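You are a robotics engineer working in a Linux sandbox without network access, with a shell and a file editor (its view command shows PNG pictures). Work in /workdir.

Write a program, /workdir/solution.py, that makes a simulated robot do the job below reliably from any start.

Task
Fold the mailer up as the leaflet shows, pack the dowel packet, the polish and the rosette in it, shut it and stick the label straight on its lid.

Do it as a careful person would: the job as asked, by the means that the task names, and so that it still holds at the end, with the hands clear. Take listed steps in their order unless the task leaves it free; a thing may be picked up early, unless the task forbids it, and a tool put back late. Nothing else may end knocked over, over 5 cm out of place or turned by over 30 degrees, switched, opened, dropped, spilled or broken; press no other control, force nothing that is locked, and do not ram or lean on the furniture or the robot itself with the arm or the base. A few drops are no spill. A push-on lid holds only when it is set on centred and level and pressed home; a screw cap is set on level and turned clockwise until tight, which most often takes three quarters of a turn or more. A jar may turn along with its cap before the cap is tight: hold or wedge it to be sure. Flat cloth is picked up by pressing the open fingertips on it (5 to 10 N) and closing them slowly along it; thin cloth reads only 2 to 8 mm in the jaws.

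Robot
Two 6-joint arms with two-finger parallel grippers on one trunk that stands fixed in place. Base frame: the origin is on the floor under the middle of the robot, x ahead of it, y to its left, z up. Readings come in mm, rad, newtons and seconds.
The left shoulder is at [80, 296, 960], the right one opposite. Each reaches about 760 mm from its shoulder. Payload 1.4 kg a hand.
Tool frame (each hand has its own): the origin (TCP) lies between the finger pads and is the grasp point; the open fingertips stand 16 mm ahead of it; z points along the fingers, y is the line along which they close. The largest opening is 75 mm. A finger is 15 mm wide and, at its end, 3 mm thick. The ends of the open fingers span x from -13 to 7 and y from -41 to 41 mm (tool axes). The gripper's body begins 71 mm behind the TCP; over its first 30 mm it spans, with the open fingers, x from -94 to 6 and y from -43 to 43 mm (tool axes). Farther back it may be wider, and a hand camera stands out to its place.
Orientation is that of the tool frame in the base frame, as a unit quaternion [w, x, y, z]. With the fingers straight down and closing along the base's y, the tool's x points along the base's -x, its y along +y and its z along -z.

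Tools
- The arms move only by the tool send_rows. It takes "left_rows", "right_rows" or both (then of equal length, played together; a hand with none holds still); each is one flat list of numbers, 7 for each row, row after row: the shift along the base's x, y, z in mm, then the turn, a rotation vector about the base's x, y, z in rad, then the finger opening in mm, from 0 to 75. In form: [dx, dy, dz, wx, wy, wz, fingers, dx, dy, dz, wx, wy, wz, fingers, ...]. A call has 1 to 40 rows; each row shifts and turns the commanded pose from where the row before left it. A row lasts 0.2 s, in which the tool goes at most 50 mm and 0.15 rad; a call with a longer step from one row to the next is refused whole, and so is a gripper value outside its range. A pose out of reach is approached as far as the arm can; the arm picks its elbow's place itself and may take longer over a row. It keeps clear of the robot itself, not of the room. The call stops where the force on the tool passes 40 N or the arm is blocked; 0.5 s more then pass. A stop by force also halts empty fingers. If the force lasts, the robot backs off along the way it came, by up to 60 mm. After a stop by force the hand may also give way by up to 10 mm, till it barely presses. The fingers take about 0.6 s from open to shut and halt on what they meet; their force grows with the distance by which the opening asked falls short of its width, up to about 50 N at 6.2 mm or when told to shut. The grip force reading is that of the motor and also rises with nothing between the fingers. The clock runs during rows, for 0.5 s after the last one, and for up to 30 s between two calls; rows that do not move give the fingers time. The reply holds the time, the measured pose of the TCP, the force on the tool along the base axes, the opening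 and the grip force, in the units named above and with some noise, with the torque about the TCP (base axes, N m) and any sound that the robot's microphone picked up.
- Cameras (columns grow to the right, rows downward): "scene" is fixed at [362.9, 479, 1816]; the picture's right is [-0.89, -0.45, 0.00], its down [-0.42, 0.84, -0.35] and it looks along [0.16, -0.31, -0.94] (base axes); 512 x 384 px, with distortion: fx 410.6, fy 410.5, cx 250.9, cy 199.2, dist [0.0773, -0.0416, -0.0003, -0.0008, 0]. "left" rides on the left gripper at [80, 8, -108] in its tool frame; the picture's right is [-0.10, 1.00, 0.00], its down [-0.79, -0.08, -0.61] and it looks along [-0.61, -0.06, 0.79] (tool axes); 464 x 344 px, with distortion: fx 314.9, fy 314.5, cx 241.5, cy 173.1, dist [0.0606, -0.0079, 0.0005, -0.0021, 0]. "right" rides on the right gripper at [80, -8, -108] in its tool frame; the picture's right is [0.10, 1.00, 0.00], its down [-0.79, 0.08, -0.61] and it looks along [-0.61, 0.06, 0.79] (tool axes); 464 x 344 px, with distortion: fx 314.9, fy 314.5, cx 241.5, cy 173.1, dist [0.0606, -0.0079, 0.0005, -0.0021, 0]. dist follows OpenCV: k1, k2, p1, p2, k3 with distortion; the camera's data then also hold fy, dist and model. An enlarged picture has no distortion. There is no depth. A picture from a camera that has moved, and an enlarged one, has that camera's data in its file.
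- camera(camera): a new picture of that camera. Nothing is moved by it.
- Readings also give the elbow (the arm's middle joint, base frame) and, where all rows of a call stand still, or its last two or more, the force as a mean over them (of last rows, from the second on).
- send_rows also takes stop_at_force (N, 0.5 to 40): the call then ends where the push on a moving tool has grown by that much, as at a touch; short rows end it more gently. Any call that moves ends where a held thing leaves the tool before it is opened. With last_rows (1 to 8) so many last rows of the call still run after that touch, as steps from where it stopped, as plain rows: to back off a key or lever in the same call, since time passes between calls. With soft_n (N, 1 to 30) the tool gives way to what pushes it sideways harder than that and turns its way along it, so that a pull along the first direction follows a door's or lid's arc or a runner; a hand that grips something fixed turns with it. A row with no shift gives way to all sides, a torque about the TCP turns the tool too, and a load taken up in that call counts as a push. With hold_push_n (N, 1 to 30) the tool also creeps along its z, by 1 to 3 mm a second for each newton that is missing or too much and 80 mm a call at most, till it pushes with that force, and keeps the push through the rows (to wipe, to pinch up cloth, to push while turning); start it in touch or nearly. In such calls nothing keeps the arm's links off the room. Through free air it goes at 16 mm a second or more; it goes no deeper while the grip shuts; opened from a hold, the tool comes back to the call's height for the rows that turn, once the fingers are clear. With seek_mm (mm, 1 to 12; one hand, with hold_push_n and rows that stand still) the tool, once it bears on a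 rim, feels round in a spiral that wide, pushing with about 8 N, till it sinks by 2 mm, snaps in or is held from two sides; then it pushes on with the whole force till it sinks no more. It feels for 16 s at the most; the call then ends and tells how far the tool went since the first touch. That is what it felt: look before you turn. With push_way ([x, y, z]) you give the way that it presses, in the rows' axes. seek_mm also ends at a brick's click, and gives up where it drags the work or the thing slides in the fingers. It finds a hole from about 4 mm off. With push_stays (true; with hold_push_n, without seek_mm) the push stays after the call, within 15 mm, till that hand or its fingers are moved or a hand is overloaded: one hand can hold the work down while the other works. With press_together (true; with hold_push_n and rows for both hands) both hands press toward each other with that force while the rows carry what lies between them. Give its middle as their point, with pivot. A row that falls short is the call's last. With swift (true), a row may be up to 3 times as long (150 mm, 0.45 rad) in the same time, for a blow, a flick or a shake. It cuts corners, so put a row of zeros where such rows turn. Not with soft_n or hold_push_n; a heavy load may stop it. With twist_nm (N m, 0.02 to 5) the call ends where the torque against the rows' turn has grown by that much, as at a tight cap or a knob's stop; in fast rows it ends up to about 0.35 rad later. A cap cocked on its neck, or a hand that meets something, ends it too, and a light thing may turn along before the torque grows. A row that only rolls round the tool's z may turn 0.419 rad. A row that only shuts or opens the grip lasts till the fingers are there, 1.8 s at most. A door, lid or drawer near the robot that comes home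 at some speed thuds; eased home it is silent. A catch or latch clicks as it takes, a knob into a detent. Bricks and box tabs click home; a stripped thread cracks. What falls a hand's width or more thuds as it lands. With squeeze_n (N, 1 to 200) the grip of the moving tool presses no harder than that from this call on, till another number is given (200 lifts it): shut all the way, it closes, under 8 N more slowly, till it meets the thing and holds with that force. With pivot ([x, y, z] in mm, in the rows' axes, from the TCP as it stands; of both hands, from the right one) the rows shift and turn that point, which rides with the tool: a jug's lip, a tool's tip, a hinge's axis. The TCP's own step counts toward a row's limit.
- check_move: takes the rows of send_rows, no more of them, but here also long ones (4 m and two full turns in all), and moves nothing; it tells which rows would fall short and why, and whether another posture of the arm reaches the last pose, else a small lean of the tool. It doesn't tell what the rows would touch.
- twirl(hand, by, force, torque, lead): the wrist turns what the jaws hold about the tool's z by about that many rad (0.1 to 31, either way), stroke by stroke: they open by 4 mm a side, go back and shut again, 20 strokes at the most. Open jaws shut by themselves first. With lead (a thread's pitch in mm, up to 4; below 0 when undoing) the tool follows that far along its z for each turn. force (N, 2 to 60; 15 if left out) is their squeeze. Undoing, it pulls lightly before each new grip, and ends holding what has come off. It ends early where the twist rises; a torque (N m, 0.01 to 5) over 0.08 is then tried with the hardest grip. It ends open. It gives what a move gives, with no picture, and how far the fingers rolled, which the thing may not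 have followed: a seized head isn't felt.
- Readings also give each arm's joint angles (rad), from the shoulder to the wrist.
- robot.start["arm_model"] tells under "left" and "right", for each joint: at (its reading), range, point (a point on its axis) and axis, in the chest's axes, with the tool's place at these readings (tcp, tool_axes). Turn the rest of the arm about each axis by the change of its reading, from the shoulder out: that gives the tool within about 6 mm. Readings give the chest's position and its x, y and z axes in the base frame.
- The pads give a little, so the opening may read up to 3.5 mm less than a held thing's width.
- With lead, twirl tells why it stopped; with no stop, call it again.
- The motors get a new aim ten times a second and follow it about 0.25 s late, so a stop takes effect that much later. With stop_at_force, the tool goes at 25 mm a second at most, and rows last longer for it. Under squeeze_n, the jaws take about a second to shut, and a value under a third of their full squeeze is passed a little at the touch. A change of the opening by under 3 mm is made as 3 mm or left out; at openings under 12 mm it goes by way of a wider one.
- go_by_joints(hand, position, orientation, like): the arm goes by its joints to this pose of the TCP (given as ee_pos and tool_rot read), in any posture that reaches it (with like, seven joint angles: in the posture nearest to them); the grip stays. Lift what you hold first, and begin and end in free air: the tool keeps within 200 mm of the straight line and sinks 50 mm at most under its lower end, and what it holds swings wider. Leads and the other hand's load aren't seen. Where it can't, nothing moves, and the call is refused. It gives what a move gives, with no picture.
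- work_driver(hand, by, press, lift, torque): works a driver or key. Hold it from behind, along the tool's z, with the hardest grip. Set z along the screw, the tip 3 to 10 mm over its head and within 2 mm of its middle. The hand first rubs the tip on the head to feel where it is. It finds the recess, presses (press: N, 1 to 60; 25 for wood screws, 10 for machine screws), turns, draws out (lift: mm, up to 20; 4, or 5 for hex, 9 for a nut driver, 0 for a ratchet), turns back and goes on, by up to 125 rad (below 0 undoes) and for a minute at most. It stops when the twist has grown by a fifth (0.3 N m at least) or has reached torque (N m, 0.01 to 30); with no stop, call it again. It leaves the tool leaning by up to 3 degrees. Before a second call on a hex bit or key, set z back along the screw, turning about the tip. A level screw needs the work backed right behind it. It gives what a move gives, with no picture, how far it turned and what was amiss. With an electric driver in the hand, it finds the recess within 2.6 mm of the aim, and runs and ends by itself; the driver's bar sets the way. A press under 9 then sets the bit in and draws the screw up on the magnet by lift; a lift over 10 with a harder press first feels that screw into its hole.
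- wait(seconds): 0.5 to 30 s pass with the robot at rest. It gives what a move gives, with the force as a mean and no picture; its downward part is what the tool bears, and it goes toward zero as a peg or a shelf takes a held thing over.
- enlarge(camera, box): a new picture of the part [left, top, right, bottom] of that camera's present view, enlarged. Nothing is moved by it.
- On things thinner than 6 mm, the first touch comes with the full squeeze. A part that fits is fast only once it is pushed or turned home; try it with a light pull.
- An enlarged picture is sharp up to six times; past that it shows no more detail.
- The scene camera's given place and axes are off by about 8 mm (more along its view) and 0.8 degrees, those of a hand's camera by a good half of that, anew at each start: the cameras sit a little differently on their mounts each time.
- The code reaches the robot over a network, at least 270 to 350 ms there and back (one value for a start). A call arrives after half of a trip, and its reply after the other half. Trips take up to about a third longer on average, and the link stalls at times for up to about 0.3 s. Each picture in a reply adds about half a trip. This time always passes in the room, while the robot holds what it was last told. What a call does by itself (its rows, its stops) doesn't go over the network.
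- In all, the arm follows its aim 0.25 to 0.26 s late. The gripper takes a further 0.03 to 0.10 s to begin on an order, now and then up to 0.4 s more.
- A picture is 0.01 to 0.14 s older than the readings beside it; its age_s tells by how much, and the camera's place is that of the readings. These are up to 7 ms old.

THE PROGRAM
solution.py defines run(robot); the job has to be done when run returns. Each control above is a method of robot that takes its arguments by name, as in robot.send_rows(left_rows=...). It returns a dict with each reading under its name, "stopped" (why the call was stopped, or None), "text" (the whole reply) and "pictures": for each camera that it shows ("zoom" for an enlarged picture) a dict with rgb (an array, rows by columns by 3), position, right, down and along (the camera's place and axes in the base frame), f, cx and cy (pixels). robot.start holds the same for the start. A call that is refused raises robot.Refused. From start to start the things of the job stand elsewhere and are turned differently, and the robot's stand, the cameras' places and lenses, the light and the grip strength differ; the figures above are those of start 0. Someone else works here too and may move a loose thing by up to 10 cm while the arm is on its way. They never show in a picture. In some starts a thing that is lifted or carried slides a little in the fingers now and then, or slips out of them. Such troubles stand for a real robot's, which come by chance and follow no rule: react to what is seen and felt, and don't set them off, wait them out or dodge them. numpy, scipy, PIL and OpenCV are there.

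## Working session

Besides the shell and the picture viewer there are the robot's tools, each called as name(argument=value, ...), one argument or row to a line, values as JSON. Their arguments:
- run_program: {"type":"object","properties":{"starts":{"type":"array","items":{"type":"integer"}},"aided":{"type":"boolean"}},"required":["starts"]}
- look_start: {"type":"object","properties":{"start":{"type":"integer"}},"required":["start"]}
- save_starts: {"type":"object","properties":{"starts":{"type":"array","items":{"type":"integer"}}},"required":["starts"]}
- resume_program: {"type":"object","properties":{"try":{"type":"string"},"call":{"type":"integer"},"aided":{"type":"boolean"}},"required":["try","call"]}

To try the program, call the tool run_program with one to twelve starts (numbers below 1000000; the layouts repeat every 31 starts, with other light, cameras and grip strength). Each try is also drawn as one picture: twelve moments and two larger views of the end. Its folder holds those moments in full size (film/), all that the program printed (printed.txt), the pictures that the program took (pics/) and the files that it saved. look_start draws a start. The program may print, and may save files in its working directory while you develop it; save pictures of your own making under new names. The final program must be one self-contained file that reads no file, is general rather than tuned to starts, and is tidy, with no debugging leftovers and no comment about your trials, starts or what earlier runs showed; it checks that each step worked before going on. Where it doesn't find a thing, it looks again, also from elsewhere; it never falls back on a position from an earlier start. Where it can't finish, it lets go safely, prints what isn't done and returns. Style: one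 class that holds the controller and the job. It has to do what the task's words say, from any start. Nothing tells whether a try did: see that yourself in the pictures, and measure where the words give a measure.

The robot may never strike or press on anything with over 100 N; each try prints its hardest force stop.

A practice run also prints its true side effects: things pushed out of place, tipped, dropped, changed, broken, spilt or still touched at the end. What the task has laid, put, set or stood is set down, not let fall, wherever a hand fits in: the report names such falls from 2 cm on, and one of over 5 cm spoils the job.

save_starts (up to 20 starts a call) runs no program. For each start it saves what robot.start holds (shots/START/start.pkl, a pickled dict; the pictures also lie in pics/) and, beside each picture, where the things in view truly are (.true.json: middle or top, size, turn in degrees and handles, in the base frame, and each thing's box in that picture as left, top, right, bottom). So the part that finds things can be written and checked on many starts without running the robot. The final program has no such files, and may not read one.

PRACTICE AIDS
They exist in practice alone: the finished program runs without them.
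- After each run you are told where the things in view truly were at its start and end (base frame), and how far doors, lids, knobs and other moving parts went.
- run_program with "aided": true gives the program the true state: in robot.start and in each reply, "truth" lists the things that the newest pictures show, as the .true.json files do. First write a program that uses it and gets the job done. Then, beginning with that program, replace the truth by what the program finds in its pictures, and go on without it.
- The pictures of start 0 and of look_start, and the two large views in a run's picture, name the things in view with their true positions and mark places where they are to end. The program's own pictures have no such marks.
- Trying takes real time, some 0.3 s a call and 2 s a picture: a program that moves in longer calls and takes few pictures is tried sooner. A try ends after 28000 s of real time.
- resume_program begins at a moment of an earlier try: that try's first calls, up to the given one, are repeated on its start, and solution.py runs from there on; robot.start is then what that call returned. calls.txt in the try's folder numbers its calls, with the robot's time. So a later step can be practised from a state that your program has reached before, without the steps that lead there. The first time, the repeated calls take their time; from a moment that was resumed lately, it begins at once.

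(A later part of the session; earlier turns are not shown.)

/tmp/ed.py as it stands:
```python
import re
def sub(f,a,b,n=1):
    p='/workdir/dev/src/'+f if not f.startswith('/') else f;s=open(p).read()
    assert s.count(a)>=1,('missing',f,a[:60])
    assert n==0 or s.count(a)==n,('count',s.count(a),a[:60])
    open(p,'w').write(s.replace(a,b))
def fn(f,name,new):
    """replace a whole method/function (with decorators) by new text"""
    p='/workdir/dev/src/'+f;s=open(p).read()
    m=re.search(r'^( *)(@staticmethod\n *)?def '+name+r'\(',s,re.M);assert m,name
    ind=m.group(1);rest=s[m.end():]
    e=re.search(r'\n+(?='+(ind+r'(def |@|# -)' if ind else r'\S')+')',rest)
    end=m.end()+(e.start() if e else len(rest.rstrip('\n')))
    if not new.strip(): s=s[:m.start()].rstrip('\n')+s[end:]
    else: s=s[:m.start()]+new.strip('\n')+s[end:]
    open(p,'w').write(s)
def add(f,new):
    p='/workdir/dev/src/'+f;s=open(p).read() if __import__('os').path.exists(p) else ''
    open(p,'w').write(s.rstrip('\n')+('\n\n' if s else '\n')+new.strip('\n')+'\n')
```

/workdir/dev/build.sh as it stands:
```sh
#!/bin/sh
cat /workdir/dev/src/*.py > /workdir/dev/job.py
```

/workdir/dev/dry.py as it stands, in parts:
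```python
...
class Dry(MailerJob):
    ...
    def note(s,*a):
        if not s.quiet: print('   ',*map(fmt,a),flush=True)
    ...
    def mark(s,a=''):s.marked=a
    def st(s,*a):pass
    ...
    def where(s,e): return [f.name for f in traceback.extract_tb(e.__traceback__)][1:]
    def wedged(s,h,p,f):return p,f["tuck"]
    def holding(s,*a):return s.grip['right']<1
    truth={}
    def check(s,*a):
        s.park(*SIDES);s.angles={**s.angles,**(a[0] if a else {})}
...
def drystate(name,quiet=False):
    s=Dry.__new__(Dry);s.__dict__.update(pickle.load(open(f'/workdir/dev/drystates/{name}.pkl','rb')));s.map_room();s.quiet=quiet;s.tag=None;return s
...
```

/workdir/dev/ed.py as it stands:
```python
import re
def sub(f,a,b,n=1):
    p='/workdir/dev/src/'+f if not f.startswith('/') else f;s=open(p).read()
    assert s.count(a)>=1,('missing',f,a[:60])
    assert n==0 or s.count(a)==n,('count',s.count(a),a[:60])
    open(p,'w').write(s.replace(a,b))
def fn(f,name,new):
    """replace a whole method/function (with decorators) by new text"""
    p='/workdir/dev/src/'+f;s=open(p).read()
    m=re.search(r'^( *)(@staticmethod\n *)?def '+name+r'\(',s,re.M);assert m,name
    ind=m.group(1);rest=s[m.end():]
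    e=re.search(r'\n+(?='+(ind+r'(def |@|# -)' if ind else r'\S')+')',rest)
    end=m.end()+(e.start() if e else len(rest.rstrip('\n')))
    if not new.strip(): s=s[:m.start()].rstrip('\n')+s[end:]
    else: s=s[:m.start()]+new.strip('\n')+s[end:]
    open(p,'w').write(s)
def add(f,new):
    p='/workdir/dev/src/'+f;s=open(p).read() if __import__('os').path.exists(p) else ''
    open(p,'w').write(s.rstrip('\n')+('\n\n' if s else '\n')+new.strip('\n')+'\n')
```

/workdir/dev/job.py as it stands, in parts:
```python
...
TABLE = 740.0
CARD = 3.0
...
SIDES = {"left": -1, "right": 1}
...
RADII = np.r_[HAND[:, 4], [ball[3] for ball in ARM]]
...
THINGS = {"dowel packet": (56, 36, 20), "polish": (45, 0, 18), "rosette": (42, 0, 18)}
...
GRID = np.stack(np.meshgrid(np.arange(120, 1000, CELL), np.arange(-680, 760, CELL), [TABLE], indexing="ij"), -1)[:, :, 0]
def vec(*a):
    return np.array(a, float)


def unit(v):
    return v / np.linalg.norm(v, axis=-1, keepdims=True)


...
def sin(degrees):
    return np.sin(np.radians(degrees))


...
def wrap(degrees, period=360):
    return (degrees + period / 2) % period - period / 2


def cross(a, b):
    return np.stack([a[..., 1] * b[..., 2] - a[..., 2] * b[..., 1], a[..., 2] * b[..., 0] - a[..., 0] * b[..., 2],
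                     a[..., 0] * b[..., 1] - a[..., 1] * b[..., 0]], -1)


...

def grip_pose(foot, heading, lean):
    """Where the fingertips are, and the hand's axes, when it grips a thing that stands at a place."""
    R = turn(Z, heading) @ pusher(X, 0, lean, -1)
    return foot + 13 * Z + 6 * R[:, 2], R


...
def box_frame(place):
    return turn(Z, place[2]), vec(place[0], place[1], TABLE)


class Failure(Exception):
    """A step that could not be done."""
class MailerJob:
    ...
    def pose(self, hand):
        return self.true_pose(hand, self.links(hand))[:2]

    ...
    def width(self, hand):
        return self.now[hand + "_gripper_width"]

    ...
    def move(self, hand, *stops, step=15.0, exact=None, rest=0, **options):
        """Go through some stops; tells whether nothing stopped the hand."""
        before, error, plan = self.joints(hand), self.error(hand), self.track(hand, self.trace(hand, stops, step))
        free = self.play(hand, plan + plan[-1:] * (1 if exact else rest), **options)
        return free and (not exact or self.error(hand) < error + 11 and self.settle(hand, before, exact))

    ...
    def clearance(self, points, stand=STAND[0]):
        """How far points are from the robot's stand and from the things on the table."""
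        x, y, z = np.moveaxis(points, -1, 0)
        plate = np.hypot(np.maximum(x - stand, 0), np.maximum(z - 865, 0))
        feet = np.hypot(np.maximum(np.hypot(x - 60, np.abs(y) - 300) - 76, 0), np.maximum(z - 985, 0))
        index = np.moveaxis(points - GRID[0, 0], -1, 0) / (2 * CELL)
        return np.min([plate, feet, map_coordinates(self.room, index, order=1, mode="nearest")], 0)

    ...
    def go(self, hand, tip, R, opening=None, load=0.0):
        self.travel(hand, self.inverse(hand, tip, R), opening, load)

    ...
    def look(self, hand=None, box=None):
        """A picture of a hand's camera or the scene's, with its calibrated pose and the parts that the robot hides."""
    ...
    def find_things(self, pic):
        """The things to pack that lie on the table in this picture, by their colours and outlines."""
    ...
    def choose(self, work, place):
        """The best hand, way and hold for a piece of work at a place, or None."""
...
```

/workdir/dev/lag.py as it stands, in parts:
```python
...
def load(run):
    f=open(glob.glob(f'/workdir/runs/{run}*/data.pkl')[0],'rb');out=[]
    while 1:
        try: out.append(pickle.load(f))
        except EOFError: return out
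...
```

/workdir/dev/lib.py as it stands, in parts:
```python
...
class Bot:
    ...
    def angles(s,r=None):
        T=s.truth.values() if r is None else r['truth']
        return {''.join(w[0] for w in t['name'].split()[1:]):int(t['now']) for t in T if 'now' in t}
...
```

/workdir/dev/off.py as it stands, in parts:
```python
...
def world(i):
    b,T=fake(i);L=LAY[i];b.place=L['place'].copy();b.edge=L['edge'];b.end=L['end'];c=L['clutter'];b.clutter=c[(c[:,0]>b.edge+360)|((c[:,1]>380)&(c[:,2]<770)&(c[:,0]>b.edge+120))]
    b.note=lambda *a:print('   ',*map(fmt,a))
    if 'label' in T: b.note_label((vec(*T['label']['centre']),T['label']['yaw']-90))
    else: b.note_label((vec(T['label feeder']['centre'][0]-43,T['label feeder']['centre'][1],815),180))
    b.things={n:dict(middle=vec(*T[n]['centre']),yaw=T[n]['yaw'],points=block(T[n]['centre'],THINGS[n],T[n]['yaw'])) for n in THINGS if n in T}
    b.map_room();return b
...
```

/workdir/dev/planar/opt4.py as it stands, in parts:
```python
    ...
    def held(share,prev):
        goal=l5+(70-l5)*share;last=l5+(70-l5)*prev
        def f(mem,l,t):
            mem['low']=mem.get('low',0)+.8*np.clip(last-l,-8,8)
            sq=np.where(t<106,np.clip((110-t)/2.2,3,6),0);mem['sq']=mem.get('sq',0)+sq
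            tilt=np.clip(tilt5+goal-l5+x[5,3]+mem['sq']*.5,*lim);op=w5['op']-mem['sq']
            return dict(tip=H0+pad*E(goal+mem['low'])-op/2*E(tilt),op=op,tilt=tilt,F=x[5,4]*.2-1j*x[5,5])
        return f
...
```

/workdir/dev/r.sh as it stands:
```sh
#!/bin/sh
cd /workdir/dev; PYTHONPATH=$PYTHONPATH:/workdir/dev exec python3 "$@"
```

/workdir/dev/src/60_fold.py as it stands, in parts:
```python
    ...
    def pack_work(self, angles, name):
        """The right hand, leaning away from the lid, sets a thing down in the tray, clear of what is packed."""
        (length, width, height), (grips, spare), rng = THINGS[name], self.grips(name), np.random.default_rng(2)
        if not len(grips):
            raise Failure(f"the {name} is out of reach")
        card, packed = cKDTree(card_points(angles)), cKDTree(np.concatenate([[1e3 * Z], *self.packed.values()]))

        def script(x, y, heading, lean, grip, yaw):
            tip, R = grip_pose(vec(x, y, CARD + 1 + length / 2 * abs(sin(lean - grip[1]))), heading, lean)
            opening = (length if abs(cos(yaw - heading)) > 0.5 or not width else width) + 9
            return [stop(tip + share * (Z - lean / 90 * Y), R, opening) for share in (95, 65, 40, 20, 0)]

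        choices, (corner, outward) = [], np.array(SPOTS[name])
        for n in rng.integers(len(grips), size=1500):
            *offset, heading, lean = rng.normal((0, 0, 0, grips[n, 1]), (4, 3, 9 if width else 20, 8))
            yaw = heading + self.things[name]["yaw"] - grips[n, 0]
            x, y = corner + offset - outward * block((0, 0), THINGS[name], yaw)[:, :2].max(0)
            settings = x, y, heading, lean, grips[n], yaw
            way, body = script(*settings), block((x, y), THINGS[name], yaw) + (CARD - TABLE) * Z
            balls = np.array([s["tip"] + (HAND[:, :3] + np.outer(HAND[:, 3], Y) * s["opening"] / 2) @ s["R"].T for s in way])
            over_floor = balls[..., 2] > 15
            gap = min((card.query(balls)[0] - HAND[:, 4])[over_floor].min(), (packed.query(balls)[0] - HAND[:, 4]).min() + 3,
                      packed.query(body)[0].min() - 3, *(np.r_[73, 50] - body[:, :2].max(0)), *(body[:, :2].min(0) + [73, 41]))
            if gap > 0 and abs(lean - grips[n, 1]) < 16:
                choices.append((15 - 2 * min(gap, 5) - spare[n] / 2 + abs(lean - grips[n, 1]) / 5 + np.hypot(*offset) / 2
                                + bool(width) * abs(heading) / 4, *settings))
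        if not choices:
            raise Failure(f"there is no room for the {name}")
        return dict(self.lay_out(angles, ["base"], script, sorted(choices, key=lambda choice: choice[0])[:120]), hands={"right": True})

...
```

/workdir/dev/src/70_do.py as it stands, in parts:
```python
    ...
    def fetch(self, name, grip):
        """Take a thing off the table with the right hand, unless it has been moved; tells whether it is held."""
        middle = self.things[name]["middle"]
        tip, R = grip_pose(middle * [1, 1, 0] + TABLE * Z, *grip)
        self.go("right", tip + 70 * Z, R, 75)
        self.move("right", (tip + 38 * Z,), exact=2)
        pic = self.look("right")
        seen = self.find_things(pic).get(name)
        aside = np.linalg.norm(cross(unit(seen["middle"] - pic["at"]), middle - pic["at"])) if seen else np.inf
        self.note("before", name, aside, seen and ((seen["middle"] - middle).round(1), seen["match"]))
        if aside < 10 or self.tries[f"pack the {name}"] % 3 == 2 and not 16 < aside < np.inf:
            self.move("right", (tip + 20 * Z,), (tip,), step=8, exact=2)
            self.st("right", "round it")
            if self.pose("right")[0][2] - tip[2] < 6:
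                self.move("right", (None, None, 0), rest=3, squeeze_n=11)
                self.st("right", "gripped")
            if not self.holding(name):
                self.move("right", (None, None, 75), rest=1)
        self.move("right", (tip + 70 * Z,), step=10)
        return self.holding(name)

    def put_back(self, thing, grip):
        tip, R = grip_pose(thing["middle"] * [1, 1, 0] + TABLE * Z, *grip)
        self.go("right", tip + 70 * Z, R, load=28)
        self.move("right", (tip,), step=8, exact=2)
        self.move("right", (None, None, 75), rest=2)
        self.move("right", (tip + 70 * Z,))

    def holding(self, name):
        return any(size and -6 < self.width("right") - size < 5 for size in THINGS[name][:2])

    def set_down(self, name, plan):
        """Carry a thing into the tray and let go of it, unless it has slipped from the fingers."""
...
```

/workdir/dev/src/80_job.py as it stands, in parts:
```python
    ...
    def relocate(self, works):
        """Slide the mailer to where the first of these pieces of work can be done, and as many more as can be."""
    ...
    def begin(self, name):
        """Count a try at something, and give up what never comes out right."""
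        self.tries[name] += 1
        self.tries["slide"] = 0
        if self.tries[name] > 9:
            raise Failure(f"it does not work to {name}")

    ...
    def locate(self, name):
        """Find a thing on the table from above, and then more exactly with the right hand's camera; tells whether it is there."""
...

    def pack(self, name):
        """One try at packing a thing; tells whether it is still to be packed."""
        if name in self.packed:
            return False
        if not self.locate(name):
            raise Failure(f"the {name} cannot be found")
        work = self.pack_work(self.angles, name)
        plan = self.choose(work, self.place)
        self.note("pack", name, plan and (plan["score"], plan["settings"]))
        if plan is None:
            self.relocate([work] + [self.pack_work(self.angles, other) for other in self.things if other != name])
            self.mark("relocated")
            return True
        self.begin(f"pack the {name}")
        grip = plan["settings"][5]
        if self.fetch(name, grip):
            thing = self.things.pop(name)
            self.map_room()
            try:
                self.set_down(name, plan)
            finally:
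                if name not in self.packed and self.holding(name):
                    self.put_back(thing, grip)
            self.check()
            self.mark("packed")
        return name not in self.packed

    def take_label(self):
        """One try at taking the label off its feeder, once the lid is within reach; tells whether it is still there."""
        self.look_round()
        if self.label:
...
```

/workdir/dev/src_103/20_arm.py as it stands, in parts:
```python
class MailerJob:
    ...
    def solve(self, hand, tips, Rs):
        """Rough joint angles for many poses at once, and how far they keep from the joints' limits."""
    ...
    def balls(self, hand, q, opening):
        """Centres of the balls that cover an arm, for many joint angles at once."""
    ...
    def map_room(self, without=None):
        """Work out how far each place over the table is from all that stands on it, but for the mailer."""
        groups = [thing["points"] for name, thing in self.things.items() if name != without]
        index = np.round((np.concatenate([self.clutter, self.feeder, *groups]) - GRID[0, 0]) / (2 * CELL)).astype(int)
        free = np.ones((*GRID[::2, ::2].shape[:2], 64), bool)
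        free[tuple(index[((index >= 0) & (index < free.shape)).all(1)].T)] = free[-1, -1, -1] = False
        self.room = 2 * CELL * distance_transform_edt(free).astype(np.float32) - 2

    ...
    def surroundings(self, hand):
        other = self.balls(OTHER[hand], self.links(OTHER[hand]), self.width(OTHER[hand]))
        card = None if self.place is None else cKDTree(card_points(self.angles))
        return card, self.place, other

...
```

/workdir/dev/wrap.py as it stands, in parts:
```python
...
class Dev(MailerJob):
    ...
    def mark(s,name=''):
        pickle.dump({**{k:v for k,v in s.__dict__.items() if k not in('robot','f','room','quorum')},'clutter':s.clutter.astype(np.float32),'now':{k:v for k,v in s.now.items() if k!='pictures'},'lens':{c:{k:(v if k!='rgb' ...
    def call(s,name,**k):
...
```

```bash
cd /workdir/dev; sed -n '/def surroundings/,/^    def [a-z_]*(/p;/def gaps/,/^    def [a-z_]*(/p;/def clearance/,/^    def [a-z_]*(/p' src/20_arm.py; sed -n '/def map_room/,/^    def [a-z_]*(/p;/def note_label/,/^    def [a-z_]*(/p' src/*.py; sed -n '/^def world/,/^def /p' off.py; cat > /tmp/t4.py <<'E'
from dry import *
for i,n in ((16,'rosette'),(17,'rosette'),(22,'rosette'),(18,'dowel packet'),(14,'rosette')):
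  b=Dry(world(i));print('==',i)
  for hand in SIDES:
    thing,(length,width,_)=b.things[n],THINGS[n]
    found=np.array(list(product(thing["yaw"]+np.arange(0,360,90 if width else 7.5),range(-30,71,5))))
    tips,Rs=(np.array(p) for p in zip(*(grip_pose(thing["middle"]*[1,1,0]+TABLE*Z,*g) for g in found)))
    q,slack=b.solve(hand,np.stack([tips,tips+70*Z],1),Rs[:,None])
    b.map_room(without=n)
    for op in (72.,60.):
        gaps=b.gaps(b.balls(hand,q,op),*b.surroundings(hand)[:2])+9*(np.arange(len(RADII))<6)
        spare=np.minimum(gaps.min((1,2)),60*slack.min(1)-3)
        k=np.argsort(-spare)[:5]
        print(hand,op,Counter(found[spare>2,1].astype(int).tolist()),[(int(wrap(found[j,0])),int(found[j,1]),round(gaps[j].min()),int(gaps[j].min(0).argmin())) for j in k])
    b.map_room()
E
./r.sh /tmp/t4.py 2>&1 | cut -c1-260; ls /workdir/shots/16/pics
```

```text
    def clearance(self, points, stand=STAND[0]):
        """How far points are from the robot's stand and from the things on the table."""
        x, y, z = np.moveaxis(points, -1, 0)
        plate = np.hypot(np.maximum(x - stand, 0), np.maximum(z - 865, 0))
        feet = np.hypot(np.maximum(np.hypot(x - 60, np.abs(y) - 300) - 76, 0), np.maximum(z - 985, 0))
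        index = np.moveaxis(points - GRID[0, 0], -1, 0) / (2 * CELL)
        return np.min([plate, feet, map_coordinates(self.room, index, order=1, mode="nearest")], 0)

    def gaps(self, balls, card=None, place=None, other=None, touch=0.0):
    def gaps(self, balls, card=None, place=None, other=None, touch=0.0):
        """Each ball's distance from the table, the card, the robot's body, the other things and the other arm."""
        gap = np.hypot(np.maximum(balls[..., 2] - TABLE, 0), np.maximum(self.edge - balls[..., 0], 0))
        if card is not None:
            M, origin = box_frame(place)
            gap = np.minimum(gap, card.query((balls - origin) @ M, distance_upper_bound=100)[0] - CARD / 2)
        gap += touch
        gap[..., :UPPER_ARM] = np.minimum(gap[..., :UPPER_ARM], self.clearance(balls[..., :UPPER_ARM, :]))
        if other is not None:
            gap = np.minimum(gap, (cdist(balls.reshape(-1, 3), other) - RADII).min(1).reshape(gap.shape))
        return gap - RADII

    def surroundings(self, hand):
    def surroundings(self, hand):
        other = self.balls(OTHER[hand], self.links(OTHER[hand]), self.width(OTHER[hand]))
        card = None if self.place is None else cKDTree(card_points(self.angles))
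        return card, self.place, other

    def free_route(self, hand, goal, opening, load, wanted):
    def map_room(self, without=None):
        """Work out how far each place over the table is from all that stands on it, but for the mailer."""
        groups = [thing["points"] for name, thing in self.things.items() if name != without]
        index = np.round((np.concatenate([self.clutter, self.feeder, *groups]) - GRID[0, 0]) / (2 * CELL)).astype(int)
        free = np.ones((*GRID[::2, ::2].shape[:2], 64), bool)
        free[tuple(index[((index >= 0) & (index < free.shape)).all(1)].T)] = free[-1, -1, -1] = False
        self.room = 2 * CELL * distance_transform_edt(free).astype(np.float32) - 2

    def clearance(self, points, stand=STAND[0]):
    def note_label(self, found):
        if found:
            middle, yaw = self.label = found
            self.feeder = np.r_[block(middle - 43 * turn(Z, yaw) @ X, FEEDER, yaw),
                                block(middle, (*LABEL[::-1], 0), yaw) + FEEDER[2] * Z]
            self.map_room()

    # ---------------------------------------------------------------- inspecting the folds

    def likeness(self, pics, fit):
def world(i):
    b,T=fake(i);L=LAY[i];b.place=L['place'].copy();b.edge=L['edge'];b.end=L['end'];c=L['clutter'];b.clutter=c[(c[:,0]>b.edge+360)|((c[:,1]>380)&(c[:,2]<770)&(c[:,0]>b.edge+120))]
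    b.note=lambda *a:print('   ',*map(fmt,a))
    if 'label' in T: b.note_label((vec(*T['label']['centre']),T['label']['yaw']-90))
    else: b.note_label((vec(T['label feeder']['centre'][0]-43,T['label feeder']['centre'][1],815),180))
    b.things={n:dict(middle=vec(*T[n]['centre']),yaw=T[n]['yaw'],points=block(T[n]['centre'],THINGS[n],T[n]['yaw'])) for n in THINGS if n in T}
    b.map_room();return b
def diag(b,w,place,room=None,top=3):
== 16
left 72.0 Counter() [(98, 20, -1, 39), (-164, 45, -2, 16), (90, 15, 0, 20), (105, 20, -2, 20), (-172, 50, -3, 9)]
left 60.0 Counter() [(-172, 50, 0, 9), (-164, 40, -1, 9), (-164, 45, -1, 22), (98, 20, -1, 39), (-172, 45, -2, 9)]
right 72.0 Counter() [(0, -30, -2, 6), (8, -10, -4, 21), (0, -25, -4, 6), (8, -15, -5, 21), (8, -20, -5, 21)]
right 60.0 Counter() [(8, -15, 0, 33), (0, -30, 0, 6), (8, -20, 0, 33), (8, -25, -1, 33), (0, -25, -1, 6)]
== 17
left 72.0 Counter() [(-118, 50, 0, 39), (-126, 50, 0, 39), (-111, 50, 0, 39), (-133, 50, 0, 39), (-111, 55, -12, 39)]
left 60.0 Counter() [(-118, 50, 0, 39), (-126, 50, 0, 39), (-111, 50, 0, 39), (-133, 50, 0, 39), (-111, 55, -12, 39)]
right 72.0 Counter({45: 1}) [(-81, 45, 5, 39), (-36, 50, 0, 39), (-96, 50, 0, 39), (-43, 45, 2, 39), (-81, 50, -2, 39)]
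right 60.0 Counter({45: 1}) [(-81, 45, 5, 39), (-36, 50, 0, 39), (-96, 50, 0, 39), (-43, 45, 2, 39), (-81, 50, -2, 39)]
== 22
left 72.0 Counter() [(-120, 50, -2, 39), (-135, 50, -2, 39), (-127, 50, -2, 39), (-105, 50, -2, 39), (-112, 50, -3, 39)]
left 60.0 Counter() [(-120, 50, -2, 39), (-135, 50, -2, 39), (-127, 50, -2, 39), (-105, 50, -2, 39), (-112, 50, -3, 39)]
right 72.0 Counter({45: 4}) [(-67, 45, 13, 39), (-60, 45, 13, 39), (-75, 45, 10, 39), (-82, 45, 10, 39), (-60, 50, 0, 39)]
right 60.0 Counter({45: 4}) [(-67, 45, 13, 39), (-60, 45, 13, 39), (-75, 45, 10, 39), (-82, 45, 10, 39), (-60, 50, 0, 39)]
== 18
left 72.0 Counter() [(132, -15, -17, 17), (132, -10, -17, 17), (132, -5, -17, 17), (132, 0, -17, 17), (132, 5, -17, 17)]
left 60.0 Counter() [(132, -15, -17, 17), (132, -10, -17, 17), (132, -5, -17, 17), (132, 0, -17, 17), (132, 5, -17, 17)]
right 72.0 Counter({40: 1, 45: 1}) [(-48, 45, 13, 39), (-48, 40, 15, 0), (-48, 50, 0, 39), (-48, 55, -12, 39), (-48, 35, 15, 0)]
right 60.0 Counter({40: 1, 45: 1}) [(-48, 45, 13, 39), (-48, 40, 15, 0), (-48, 50, 0, 39), (-48, 55, -12, 39), (-48, 35, 15, 0)]
== 14
left 72.0 Counter({40: 14, 35: 12, 30: 11, 45: 10, 25: 9, -30: 2, -25: 2, -20: 1}) [(-64, 40, 15, 0), (-56, 40, 15, 0), (-124, 40, 15, 0), (-109, 40, 15, 0), (-116, 40, 15, 0)]
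left 60.0 Counter({40: 16, 35: 14, 30: 12, 45: 11, 25: 10, -30: 2, -25: 2, -20: 1}) [(-124, 40, 15, 0), (-64, 40, 15, 1), (-131, 40, 15, 0), (-56, 40, 15, 0), (-109, 40, 15, 0)]
right 72.0 Counter({40: 6, 45: 6}) [(-56, 45, 13, 39), (-49, 45, 13, 39), (-64, 45, 13, 39), (-56, 40, 15, 0), (-41, 45, 12, 12)]
right 60.0 Counter({40: 6, 45: 6}) [(-56, 45, 13, 39), (-41, 45, 13, 39), (-49, 45, 13, 39), (-64, 45, 13, 39), (-56, 40, 15, 0)]
000_left.json
000_left.png
000_left.true.json
000_right.json
000_right.png
000_right.true.json
000_scene.json
000_scene.png
000_scene.true.json
```

View /workdir/shots/16/pics/000_scene.png

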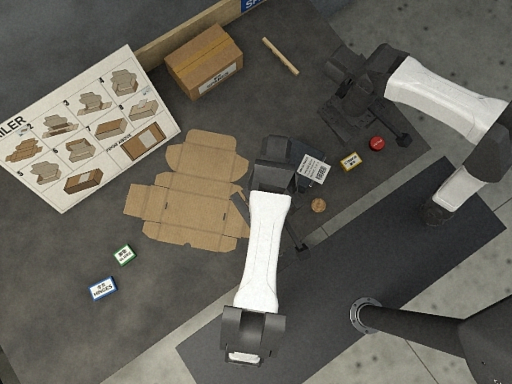

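```bash
cd /workdir/dev; python3 -c "
import json
for t in json.load(open('/workdir/shots/16/pics/000_scene.true.json')):
    if not t['name'].startswith('mailer '): print(t)
" | cut -c1-260; sed -n 48,66p src/10_head.py; sed -n '/def solve/,/^    def [a-z_]*(/p' src/20_arm.py
```

```text
# Balls that cover a hand, from the fingertips back: x, y, z from the tips, the finger they ride on, radius.
HAND = np.array([(x, s * y, z, s, r) for x, y, z, r in
                 [(0, 1, -5, 6), (-1, 2, -17, 7), (-13, 2, -20, 7), (-4, 5, -38, 10), (-24, 5, -40, 10),
                  (-7, 9, -60, 13), (-30, 9, -60, 13), (-50, 9, -66, 13),
                  (-10, 12, -80, 15), (-44, 12, -80, 15), (-78, 12, -82, 15)] for s in (-1, 1)]
                + [(x, y, -101, 0, 17) for x in (-9, -44, -78) for y in (-40, -14, 14, 40)]
                + [(-44, 0, -140, 0, 36), (-44, 0, -182, 0, 38), (8, 0, -135, 0, 14), (35, 0, -133, 0, 13),
                   (58, 0, -130, 0, 13), (84, 0, -127, 0, 26)], float)
# Points along the four edges of a finger, from the tip of its pad.
FINGER = np.array([(x, y, -back) for back in np.arange(0, 56, 1.5)
                   for x in (7, -7 - 0.75 * back) for y in (0, np.interp(back, (0, 2, 28, 58), (1.5, 3, 7, 19)))])
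# Balls along the links: link, part of its length, offset toward the wrist's motor, radius.
ARM = [(2, 1.0, 64, 44), (2, 0.5, 14, 44), (1, 1.0, 0, 46), (1, 0.8, 0, 42), (1, 0.6, 0, 46), (1, 0.4, 0, 52),
       (1, 0.2, 0, 54), (1, 0.0, 0, 56), (0, 0.6, 0, 60), (0, 0.25, 0, 60)]
RADII = np.r_[HAND[:, 4], [ball[3] for ball in ARM]]
UPPER_ARM = len(RADII) - 2
# How much nearer each ball may come to the card and the table while the fingers work on them.
TOUCH = np.r_[[60] * 6, [16] * 16, np.zeros(len(RADII) - 22)]
    def solve(self, hand, tips, Rs):
        """Rough joint angles for many poses at once, and how far they keep from the joints' limits."""
        c, fix = self.chain[hand], self.fix[hand]
        tilt, (offset, upper, fore, knuckle) = exp(fix[9:12]), c["bones"] + fix[21:25]
        Rs = tilt.T @ Rs
        w = (tips - MIDDLE - fix[6:9]) @ tilt + MIDDLE - Rs @ c["hand"] - c["foot"]
        out = unit(w * [1, 1, 0])
        side, z = cross(Z, out), Rs[..., 2]
        pitch = np.arctan2(dot(z, out), z[..., 2]) % (2 * np.pi)
        r, h = dot(w, out) - offset - knuckle * np.sin(pitch), w[..., 2] - knuckle * np.cos(pitch)
        bend = np.arccos(np.clip((r * r + h * h - upper ** 2 - fore ** 2) / (2 * upper * fore), -1, 1))
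        lean = np.arctan2(r, h) - np.arctan2(fore * np.sin(bend), upper + fore * np.cos(bend))
        q = np.stack([-np.arctan2(out[..., 1], out[..., 0]), lean, bend, pitch - lean - bend,
                      np.arcsin(np.clip(dot(z, side), -1, 1)),
                      np.arctan2(-dot(Rs[..., 0], side), dot(Rs[..., 1], side))], -1)
        q = q * c["sign"] + c["zero"] - fix[:6]
        low, high = c["range"].T
        return q, np.minimum(np.minimum(q - low, high - q).min(-1), bend - 0.3)

    def balls(self, hand, q, opening):Traceback (most recent call last):
  File "<string>", line 4, in <module>
    if not t['name'].startswith('mailer '): print(t)
           ~^^^^^^^^
TypeError: string indices must be integers, not 'str'
```

```bash
cd /workdir/dev; cat > /tmp/p1.py <<'E'
import sys; sys.path.insert(0,'/workdir/dev')
from ed import *
fn('60_fold.py','grips','''    def grips(self, hand, name, middle, leans=range(10, 61, 5), least=2):
        """Headings and leans in which a hand can take a thing that stands at a place, with their room to spare."""
        found = np.array(list(product(self.things[name]["yaw"] + np.arange(0, 360, 90 if THINGS[name][1] else 7.5), leans)))
        tips, Rs = (np.array(part) for part in zip(*(grip_pose(middle, *grip) for grip in found)))
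        q, slack = self.solve(hand, np.stack([tips, tips + 70 * Z], 1), Rs[:, None])
        self.map_room(without=name)
        gaps = self.gaps(self.balls(hand, q, 72.0), *self.surroundings(hand)[:2]) + 9 * (np.arange(len(RADII)) < 6)
        self.map_room()
        spare = np.minimum(gaps.min((1, 2)), np.where(slack.min(1) > 0.06, 60 * slack.min(1) - 3, -np.inf))
        return found[spare > least], np.minimum(spare[spare > least], 10)

    def better_spot(self, name):
        """A hand and a grip that take a hemmed-in or far thing, a spot where it is easy to take, and the grip there."""
        middle, (card, place, _) = self.things[name]["middle"], self.surroundings("right")
        takes = [(spare, hand, grip) for hand in SIDES for grip, spare in zip(*self.grips(hand, name, middle, range(-30, 61, 5), -5))]
        spots, (M, origin) = GRID[::8, ::8].reshape(-1, 3), box_frame(place)
        room = np.minimum(self.clearance(spots + 10 * Z), card.query((spots - origin) @ M)[0])
        spots = spots[(room > 60) & (spots[:, 0] > self.edge + 50)]
        spots = spots[np.argsort(np.linalg.norm(spots - (middle + vec(420, -200, TABLE)) / 2, axis=1))[:25]]
        for spot in (spot for spot in spots if len(self.grips("right", name, spot, (25, 35), 8)[0]) > 1):
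            for _, hand, grip in sorted(takes, key=lambda take: -take[0])[:4]:
                if len(there := self.grips(hand, name, spot, grip[1:], 4)[0]):
                    return hand, grip, spot, there[np.abs(wrap(there[:, 0] - grip[0])).argmin()]
        raise Failure(f"the {name} is out of reach")
''')
sub('60_fold.py','''clear of what is packed."""
        (length, width, height), (grips, spare), rng = THINGS[name], self.grips(name), np.random.default_rng(2)
        if not len(grips):
            raise Failure(f"the {name} is out of reach")
''','''clear of what is packed.

        There is no such work if the hand cannot take the thing in that way."""
        (length, width, _), rng = THINGS[name], np.random.default_rng(2)
        grips, spare = self.grips("right", name, self.things[name]["middle"])
        if not len(grips):
            return None
''',1)
sub('60_fold.py','tip, R = grip_pose(vec(x, y, CARD + 1 + length / 2 * abs(sin(lean - grip[1]))), heading, lean)','tip, R = grip_pose((x, y), heading, lean, CARD + 1 + length / 2 * abs(sin(lean - grip[1])))',1)
sub('10_head.py','def grip_pose(foot, heading, lean):','def grip_pose(middle, heading, lean, floor=TABLE):',1)
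sub('10_head.py','return foot + 13 * Z + 6 * R[:, 2], R','return vec(*middle[:2], floor + 13) + 6 * R[:, 2], R',1)
fn('70_do.py','fetch','''    def fetch(self, hand, name, grip):
        """Take a thing off the table, unless it has been moved; tells whether it is held."""
        middle = self.things[name]["middle"]
        tip, R = grip_pose(middle, *grip)
        self.go(hand, tip + 70 * Z, R, 75)
        self.move(hand, (tip + 38 * Z,), exact=2)
        pic = self.look(hand)
        seen = self.find_things(pic).get(name)
        aside = np.linalg.norm(cross(unit(seen["middle"] - pic["at"]), middle - pic["at"])) if seen else np.inf
        self.note("before", name, aside, seen and ((seen["middle"] - middle).round(1), seen["match"]))
        if aside < 10 or self.tries[f"pack the {name}"] % 3 == 2 and not 16 < aside < np.inf:
            self.move(hand, (tip + 20 * Z,), (tip,), step=8, exact=2)
            self.st(hand, "round it")
            if self.pose(hand)[0][2] - tip[2] < 6:
                self.move(hand, (None, None, 0), rest=3, squeeze_n=11)
                self.st(hand, "gripped")
            if not self.holding(hand, name):
                self.move(hand, (None, None, 75), rest=1)
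        self.move(hand, (tip + 70 * Z,), step=10)
        return self.holding(hand, name)
''')
fn('70_do.py','put_back','''    def put_down(self, hand, spot, grip):
        tip, R = grip_pose(spot, *grip)
        self.go(hand, tip + 70 * Z, R, load=28)
        self.move(hand, (tip,), step=8, exact=2)
        self.move(hand, (None, None, 75), rest=2)
        self.move(hand, (tip + 70 * Z,))
''')
fn('70_do.py','holding','''    def holding(self, hand, name):
        return any(size and -6 < self.width(hand) - size < 5 for size in THINGS[name][:2])
''')
sub('70_do.py','if not self.holding(name):\n            return','if not self.holding("right", name):\n            return',1)
fn('80_job.py','pack','''    def pack(self, name):
        """One try at packing a thing, or at setting it where it is easier to take; tells whether it is still to be packed."""
        if name in self.packed:
            return False
        if not self.locate(name):
            raise Failure(f"the {name} cannot be found")
        work, spot = self.pack_work(self.angles, name), self.things[name]["middle"]
        plan = work and self.choose(work, self.place)
        self.note("pack", name, plan and (plan["score"], plan["settings"]))
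        if work and not plan:
            others = (self.pack_work(self.angles, other) for other in self.things if other != name)
            self.relocate([work, *filter(None, others)])
            self.mark("relocated")
            return True
        hand, grip, spot, there = ("right", plan["settings"][5], spot, plan["settings"][5]) if plan else self.better_spot(name)
        self.note("take", hand, grip, spot, there)
        self.begin(f"pack the {name}")
        if self.fetch(hand, name, grip):
            del self.things[name]
            self.map_room()
            try:
                if plan:
                    self.set_down(name, plan)
            finally:
                if name not in self.packed and self.holding(hand, name):
                    self.put_down(hand, spot, there)
            self.check()
            self.mark("packed")
        return name not in self.packed
''')
E
python3 /tmp/p1.py && sh build.sh; grep -n "grip_pose\|\.holding(\|put_back\|\.grips(" src/*.py *.py | grep -v "^job.py" | cut -c1-170
sed -i "s/def holding(s,\*a):return s.grip\['right'\]<1/def holding(s,h,n):return s.grip[h]<1\n    def put_down(s,h,spot,g):\n        super().put_down(h,spot,g);n=[n for n in THINGS if n not in s.things and n not in s.packed][0];s.things[n]=dict(middle=spot+9*Z,yaw=0.,points=block(spot,THINGS[n],0.));s.map_room()/" dry.py
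cat > /tmp/t5.py <<'E'
from dry import *
b=drystate('16_ptp')
t=time.time()
for k in range(4):
    print(b.pack('rosette'),time.time()-t)
for i,n in ((17,'rosette'),(22,'rosette'),(18,'dowel packet'),(14,'rosette')):
    b=Dry(world(i));t=time.time()
    try: print(i,b.better_spot(n),time.time()-t)
    except Failure as e: print(i,e)
E
./r.sh /tmp/t5.py 2>&1 | cut -c1-220
```

```text
src/10_head.py:176:def grip_pose(middle, heading, lean, floor=TABLE):
src/60_fold.py:316:        tips, Rs = (np.array(part) for part in zip(*(grip_pose(middle, *grip) for grip in found)))
src/60_fold.py:327:        takes = [(spare, hand, grip) for hand in SIDES for grip, spare in zip(*self.grips(hand, name, middle, range(-30, 61, 5), -5))]
src/60_fold.py:332:        for spot in (spot for spot in spots if len(self.grips("right", name, spot, (25, 35), 8)[0]) > 1):
src/60_fold.py:334:                if len(there := self.grips(hand, name, spot, grip[1:], 4)[0]):
src/60_fold.py:343:        grips, spare = self.grips("right", name, self.things[name]["middle"])
src/60_fold.py:349:            tip, R = grip_pose((x, y), heading, lean, CARD + 1 + length / 2 * abs(sin(lean - grip[1])))
src/70_do.py:226:        tip, R = grip_pose(middle, *grip)
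src/70_do.py:239:            if not self.holding(hand, name):
src/70_do.py:242:        return self.holding(hand, name)
src/70_do.py:245:        tip, R = grip_pose(spot, *grip)
src/70_do.py:260:        if not self.holding("right", name):
src/80_job.py:217:                if name not in self.packed and self.holding(hand, name):
    pack rosette None
    take right [0.5, -30.0] [280.0, -200.0, 740.0] [210.5, -30.0]
    before rosette 0.0 (array([0., 0., 0.]), 1)
True 1.0934710502624512
Traceback (most recent call last):
  File "/tmp/t5.py", line 5, in <module>
    print(b.pack('rosette'),time.time()-t)
          ~~~~~~^^^^^^^^^^^
  File "/workdir/dev/job.py", line 2745, in pack
    work, spot = self.pack_work(self.angles, name), self.things[name]["middle"]
                 ~~~~~~~~~~~~~~^^^^^^^^^^^^^^^^^^^
  File "/workdir/dev/job.py", line 2100, in pack_work
    raise Failure(f"there is no room for the {name}")
job.Failure: there is no room for the rosette
```

```bash
cd /workdir/dev; cat > /tmp/p1.py <<'E'
import sys; sys.path.insert(0,'/workdir/dev')
from ed import *
sub('60_fold.py','''        spots = spots[np.argsort(np.linalg.norm(spots - (middle + vec(420, -200, TABLE)) / 2, axis=1))[:25]]
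        for spot in (spot for spot in spots if len(self.grips("right", name, spot, (25, 35), 8)[0]) > 1):
''','''        spots = spots[np.argsort(np.linalg.norm(spots - (middle + vec(420, -200, TABLE)) / 2, axis=1))[:30]]
        for spot in sorted(spots, key=lambda spot: -len(self.grips("right", name, spot, least=8)[0])):
''',1)
E
python3 /tmp/p1.py && sh build.sh
cat > /tmp/t5.py <<'E'
from dry import *
b=drystate('16_ptp')
print({k:(v[:,:2].min(0).round(),v[:,:2].max(0).round()) for k,v in b.packed.items()},b.place,b.angles['lid'])
t=time.time()
for k in range(4):
    try: print(b.pack('rosette'),time.time()-t)
    except Failure as e: print(e);print(Counter(b.grips('right','rosette',b.things['rosette']['middle'])[0][:,1]));break
for i,n in ((17,'rosette'),(22,'rosette'),(18,'dowel packet'),(14,'rosette')):
    b=Dry(world(i));t=time.time()
    try: print(i,b.better_spot(n),time.time()-t)
    except Failure as e: print(i,e)
E
./r.sh /tmp/t5.py 2>&1 | cut -c1-220
```

```text
{'dowel packet': (array([-29., -39.]), array([22., 25.])), 'polish': (array([16., -5.]), array([60., 40.]))} [ 580.42821242  -60.97320001 -443.0608471 ] 7
    pack rosette None
    take right [0.5, -30.0] [376.0, -328.0, 740.0] [8.0, -30.0]
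    before rosette 0.0 (array([0., 0., 0.]), 1)
True 7.576855182647705
there is no room for the rosette
Counter({np.float64(10.0): 30, np.float64(15.0): 30, np.float64(20.0): 29, np.float64(25.0): 24, np.float64(30.0): 22, np.float64(35.0): 21, np.float64(40.0): 20, np.float64(45.0): 20})
17 ('right', array([-81.,  45.]), array([ 472., -168.,  740.]), array([-81.,  45.])) 6.851275205612183
22 ('right', array([285.,  45.]), array([ 408., -360.,  740.]), array([285.,  45.])) 6.963944673538208
18 ('right', array([312.,  40.]), array([ 376., -200.,  740.]), array([312.,  40.])) 5.364539623260498
14 ('left', array([131., -30.]), array([ 408., -104.,  740.]), array([468.5, -30. ])) 7.046864748001099
```

```bash
cd /workdir/dev; sed -i "s/s.say('MARK',name,'t',s.now\['time'\])/s.say('MARK',name,'t',s.now['time'],'cpu',round(time.process_time()),time.strftime('%H:%M'))/" wrap.py; grep -c "cpu" wrap.py; (./r.sh dry.py 16 > /tmp/d16.txt 2>&1 &) ; ./r.sh dry.py 17 > /tmp/d17.txt 2>&1; sleep 20; cat /tmp/d16.txt /tmp/d17.txt
```

```text
1
16  @2[475, 179, -316]  ltl:l 10  tutb:l 1  putbw:l 5  rtbw:l 1 @1[505, 104, -436]  rtfw:r 5  titlbe:l 0  titlfe:l 8  titrfe:r 10 @1[370, 239, -443]  titrbe:r 10  stbwu:r 11  stfwu:l 417  @2[536, 151, 19]  ltl:l 9  tutb:l 10  putbw:l 8  rtbw:l -6  rtfw:r 2 @1[461, 226, 87]  titlbe:r 7  titlfe:r 5  titrbe:l 5  titrfe:l 5  stbwu:r 13 @1[461, 211, -71]  stfwu:r 11  ltlow:l -1  ctlow:l 10  ltrow:r 8  ctrow:r 7  rtlow:l 8  rtrow:r 4  stlw:l 14  stlw:l 15  strw:l 14  strw:l 13 <futt> <ptdp> <ptp> <ptr>  ftt:l 12  ftlw:l 11  ftrw:r 12  ptti:l 6  ptlh:l 15 <stm> <ttl> <liotl>  :l 14 <pio>  | 2206s cpu 239
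```

```bash
cd /workdir/dev; sed -n '/def find_things/,/^    def [a-z_]*(/p;/def find_clutter/,/^    def [a-z_]*(/p' src/40_find.py; cat /tmp/d16.txt; grep -n -B6 -A3 "missed its hold" /workdir/runs/103_start80*/log.txt | cut -c1-220 | head -40
```

```text
    def find_things(self, pic):
        """The things to pack that lie on the table in this picture, by their colours and outlines."""
        light, red, yellow = self.tints(pic)
        free = (pic["hidden"] == 0) & (self.card_mask(pic) == 0)
        found = {}
        for contour in blobs(((red + yellow > 0.16) | (light > 0.55)) & free):
            seen, inside = hull(contour), filled(light.shape, contour)
            middle = on_plane(np.argwhere(filled(light.shape, seen)).mean(0)[::-1], pic, TABLE + 9.5)
            coloured = inside & (red + yellow > 0.16)
            if not (self.edge < middle[0] < 850 and middle[1] > self.end and coloured.sum() > 0.3 * inside.sum()):
                continue
            hue = np.degrees(np.arctan2(yellow[coloured].mean(), red[coloured].mean()))
            white = (inside & (light > 0.8) & (red + yellow < 0.35)).sum() / inside.sum()
            name = "polish" if hue < 25 else "dowel packet" if hue > 66 or white > 0.15 else "rosette"
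            for yaw in range(0, 180, 3) if THINGS[name][1] else [0]:
                points = block(middle, THINGS[name], yaw)
                model = hull(project(points, pic))
                shared = cv2.intersectConvexConvex(seen, model)[0]
                match = shared / (cv2.contourArea(seen) + cv2.contourArea(model) - shared)
                if match > found.get(name, {}).get("match", 0.6):
                    found[name] = dict(match=match, middle=middle, yaw=yaw, points=points, hue=hue, white=white)
        return found

    def find_clutter(self, pic):
    def find_clutter(self, pic):
        """Points over all else that stands on the table; what is large may be as tall as its outline allows."""
        light, red, yellow = self.tints(pic)
        known = self.card_mask(pic) | pic["hidden"]
        for points in [thing["points"] for thing in self.things.values()] + [self.feeder] * (len(self.feeder) > 0):
            known |= cv2.dilate(filled(known.shape, hull(project(points, pic))).astype(np.uint8), disc(3))
        mask = (((np.hypot(red, yellow) > 0.15) | (light > 0.5)) & (known == 0)).astype(np.uint8)
        mask = cv2.morphologyEx(cv2.morphologyEx(mask, cv2.MORPH_CLOSE, disc(2)), cv2.MORPH_OPEN, disc(1))
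        view = (sample(mask, project(GRID, pic)) > 0) & (GRID[..., 0] > self.edge + 12) & (GRID[..., 1] > self.end + 12)
        points = [np.zeros((0, 3))]
        for contour in blobs(view):
            column = GRID[::3, ::3][cv2.dilate(filled(view.shape, contour).astype(np.uint8), disc(1))[::3, ::3] > 0]
            points += [column + 10 * Z, column + 25 * Z]
            for z in range(40, 400, 15) if len(column) > 80 else ():
                column = column[sample(cv2.dilate(mask, disc(3)), project(column + z * Z, pic), 1) > 0]
                points.append(column + z * Z)
        self.clutter = np.concatenate(points)
        self.map_room()

    def note_label(self, found):
16  @2[475, 179, -316]  ltl:l 10  tutb:l 1  putbw:l 5  rtbw:l 1 @1[505, 104, -436]  rtfw:r 5  titlbe:l 0  titlfe:l 8  titrfe:r 10 @1[370, 239, -443]  titrbe:r 10  stbwu:r 11  stfwu:l 4  ltlow:l 4  ctlow:l -4  ltrow:r 9645-[978] match 2 72.3 414.3 []
646-[978] seen [399.3, 191.7, -127.2] fw=90 bw=90 t=70 lfe=89 rfe=89 lbe=89 rbe=89 lw=88 low=89 row=89 lwt=86 rwt=86 liw=92 riw=92 | true fw=90 low=89 bw=89 liw=92 lwt=86 lw=86 l=-1 t=70 (([391.0, 183.0, 743.0], -127.0),
647-[978] MARK fold the left wing t 3176.0
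648-[978] fold fold the right wing 11.3
649-[978] plan right (1.7, 31, (35, 55), 315) 11.3 [-89.7, -24.0, 42.0] [0.0, 0.6, -0.8] [-1.0, 0.0, 0.0] 26.0 0.0
650-[981] refine left [1.3, -0.4, -2.0] 138.9 216
651:[984] FAILURE the left hand missed its hold ['shut_once', 'fold_once', 'carry_out', 'take_hold']
652-[988] match 1 59.1 144.5 []
653-[988] seen [415.4, 184.1, -136.0] fw=90 bw=90 t=69 lfe=89 rfe=89 lbe=89 rbe=89 lw=88 low=89 row=89 lwt=86 rwt=86 liw=92 riw=92 | true fw=91 lfe=89 (([407.0, 174.0, 743.0], -136.0), ([405.0, 177.0, 741.0], -136.0)) 0.
654-[988] fold fold the right wing 11.2
655-[988] plan right (2.433333333333333, 42, (35, 55), 225) 11.2 [-89.7, -24.0, 42.0] [0.0, 0.6, -0.8] [-1.0, 0.0, 0.0] 26.0 0.0
656-[990] refine left [1.5, 0.2, -2.4] 124.8 220
657:[993] FAILURE the left hand missed its hold ['shut_once', 'fold_once', 'carry_out', 'take_hold']
658-[997] match 1 56.9 139.0 []
659-[997] seen [429.8, 173.3, -144.7] fw=90 bw=90 t=69 lfe=89 rfe=89 lbe=89 rbe=89 lw=88 low=89 row=89 lwt=86 rwt=86 liw=92 riw=92 | true fw=91 (([422.0, 163.0, 743.0], -145.0), ([419.0, 166.0, 741.0], -145.0)) 1.1
660-[997] fold fold the right wing 12.3
```

```bash
cd /workdir/runs; for d in $(ls -d */ | sort -V); do n=$(grep -c "MARK packed" $d/log.txt 2>/dev/null); [ "${n:-0}" -gt 0 ] && echo -n "${d%/}:$n:$(grep -c '\] before ' $d/log.txt):$(grep -c 'STEP pack' $d/log.txt) "; done; echo; grep -h "STOPPED\|TEXT" 10[0-3]_*/log.txt | sed 's/^\[[0-9]*\] //; s/[0-9.]\+/N/g' | cut -c1-130 | sort | uniq -c | sort -rn | head -20; cat /tmp/d16.txt
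```

```text
074_start20:1:3:1 075_start20:1:4:1 076_start20:4:5:3 102_start54:3:4:3 102_start69:3:3:3 103_start53:5:6:3 103_start54:3:3:3 103_start59:3:3:3 103_start63:3:3:3 103_start75:3:3:3 103_start76:3:3:3 103_start77:3:3:3 103_start80:3:3:3 
     80 STOPPED stopped in row N (right hand): the arm was blocked (hand on something outside); the commanded pose is now the measured one
     32 STOPPED stopped in row N (right hand): the arm was blocked; the commanded pose is now the measured one
     26 TEXT heard: click
     12 STOPPED stopped in row N (left hand): the held thing left the tool; the commanded pose is now the measured one
      8 STOPPED stopped in row N (right hand): the held thing left the tool; the commanded pose is now the measured one
      4 TEXT right hand out of reach, approached as far as the arm can: row N (row N: the arm would meet the other arm; short by N mm and 
      3 STOPPED stopped in row N (right hand): the force on the tool passed its limit at N N (the readings are from after the stop); the c
      2 STOPPED stopped in row N (left hand): the force on the tool passed its limit at N N (the readings are from after the stop); the co
      1 TEXT left hand out of reach, approached as far as the arm can: row N (row N: the arm would meet the robot's body; short by N mm an
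      1 TEXT left hand out of reach, approached as far as the arm can: row N (row N: the arm can't take that pose from this posture; short
      1 TEXT heard: thud
      1 STOPPED stopped in row N (left hand): the arm was blocked; the commanded pose is now the measured one
16  @2[475, 179, -316]  ltl:l 10  tutb:l 1  putbw:l 5  rtbw:l 1 @1[505, 104, -436]  rtfw:r 5  titlbe:l 0  titlfe:l 8  titrfe:r 10 @1[370, 239, -443]  titrbe:r 10  stbwu:r 11  stfwu:l 4  ltlow:l 4  ctlow:l -4  ltrow:r 9 @1[580, -16, -436]  ctrow:r 4  rtlow:l 9  rtrow:r -3  stlw:l 12  stlw:l 12  strw:r 12  strw:r 14 <futt> <ptdp> <ptp> <ptr>  ftt:r 9  ftlw:l 11  ftrw:r 12  ptti:l 2  ptlh:l 15 <stm> FAIL there is no place at which the hands reach the mailer ['take_label', 'relocate']  | 2185s cpu 349
```

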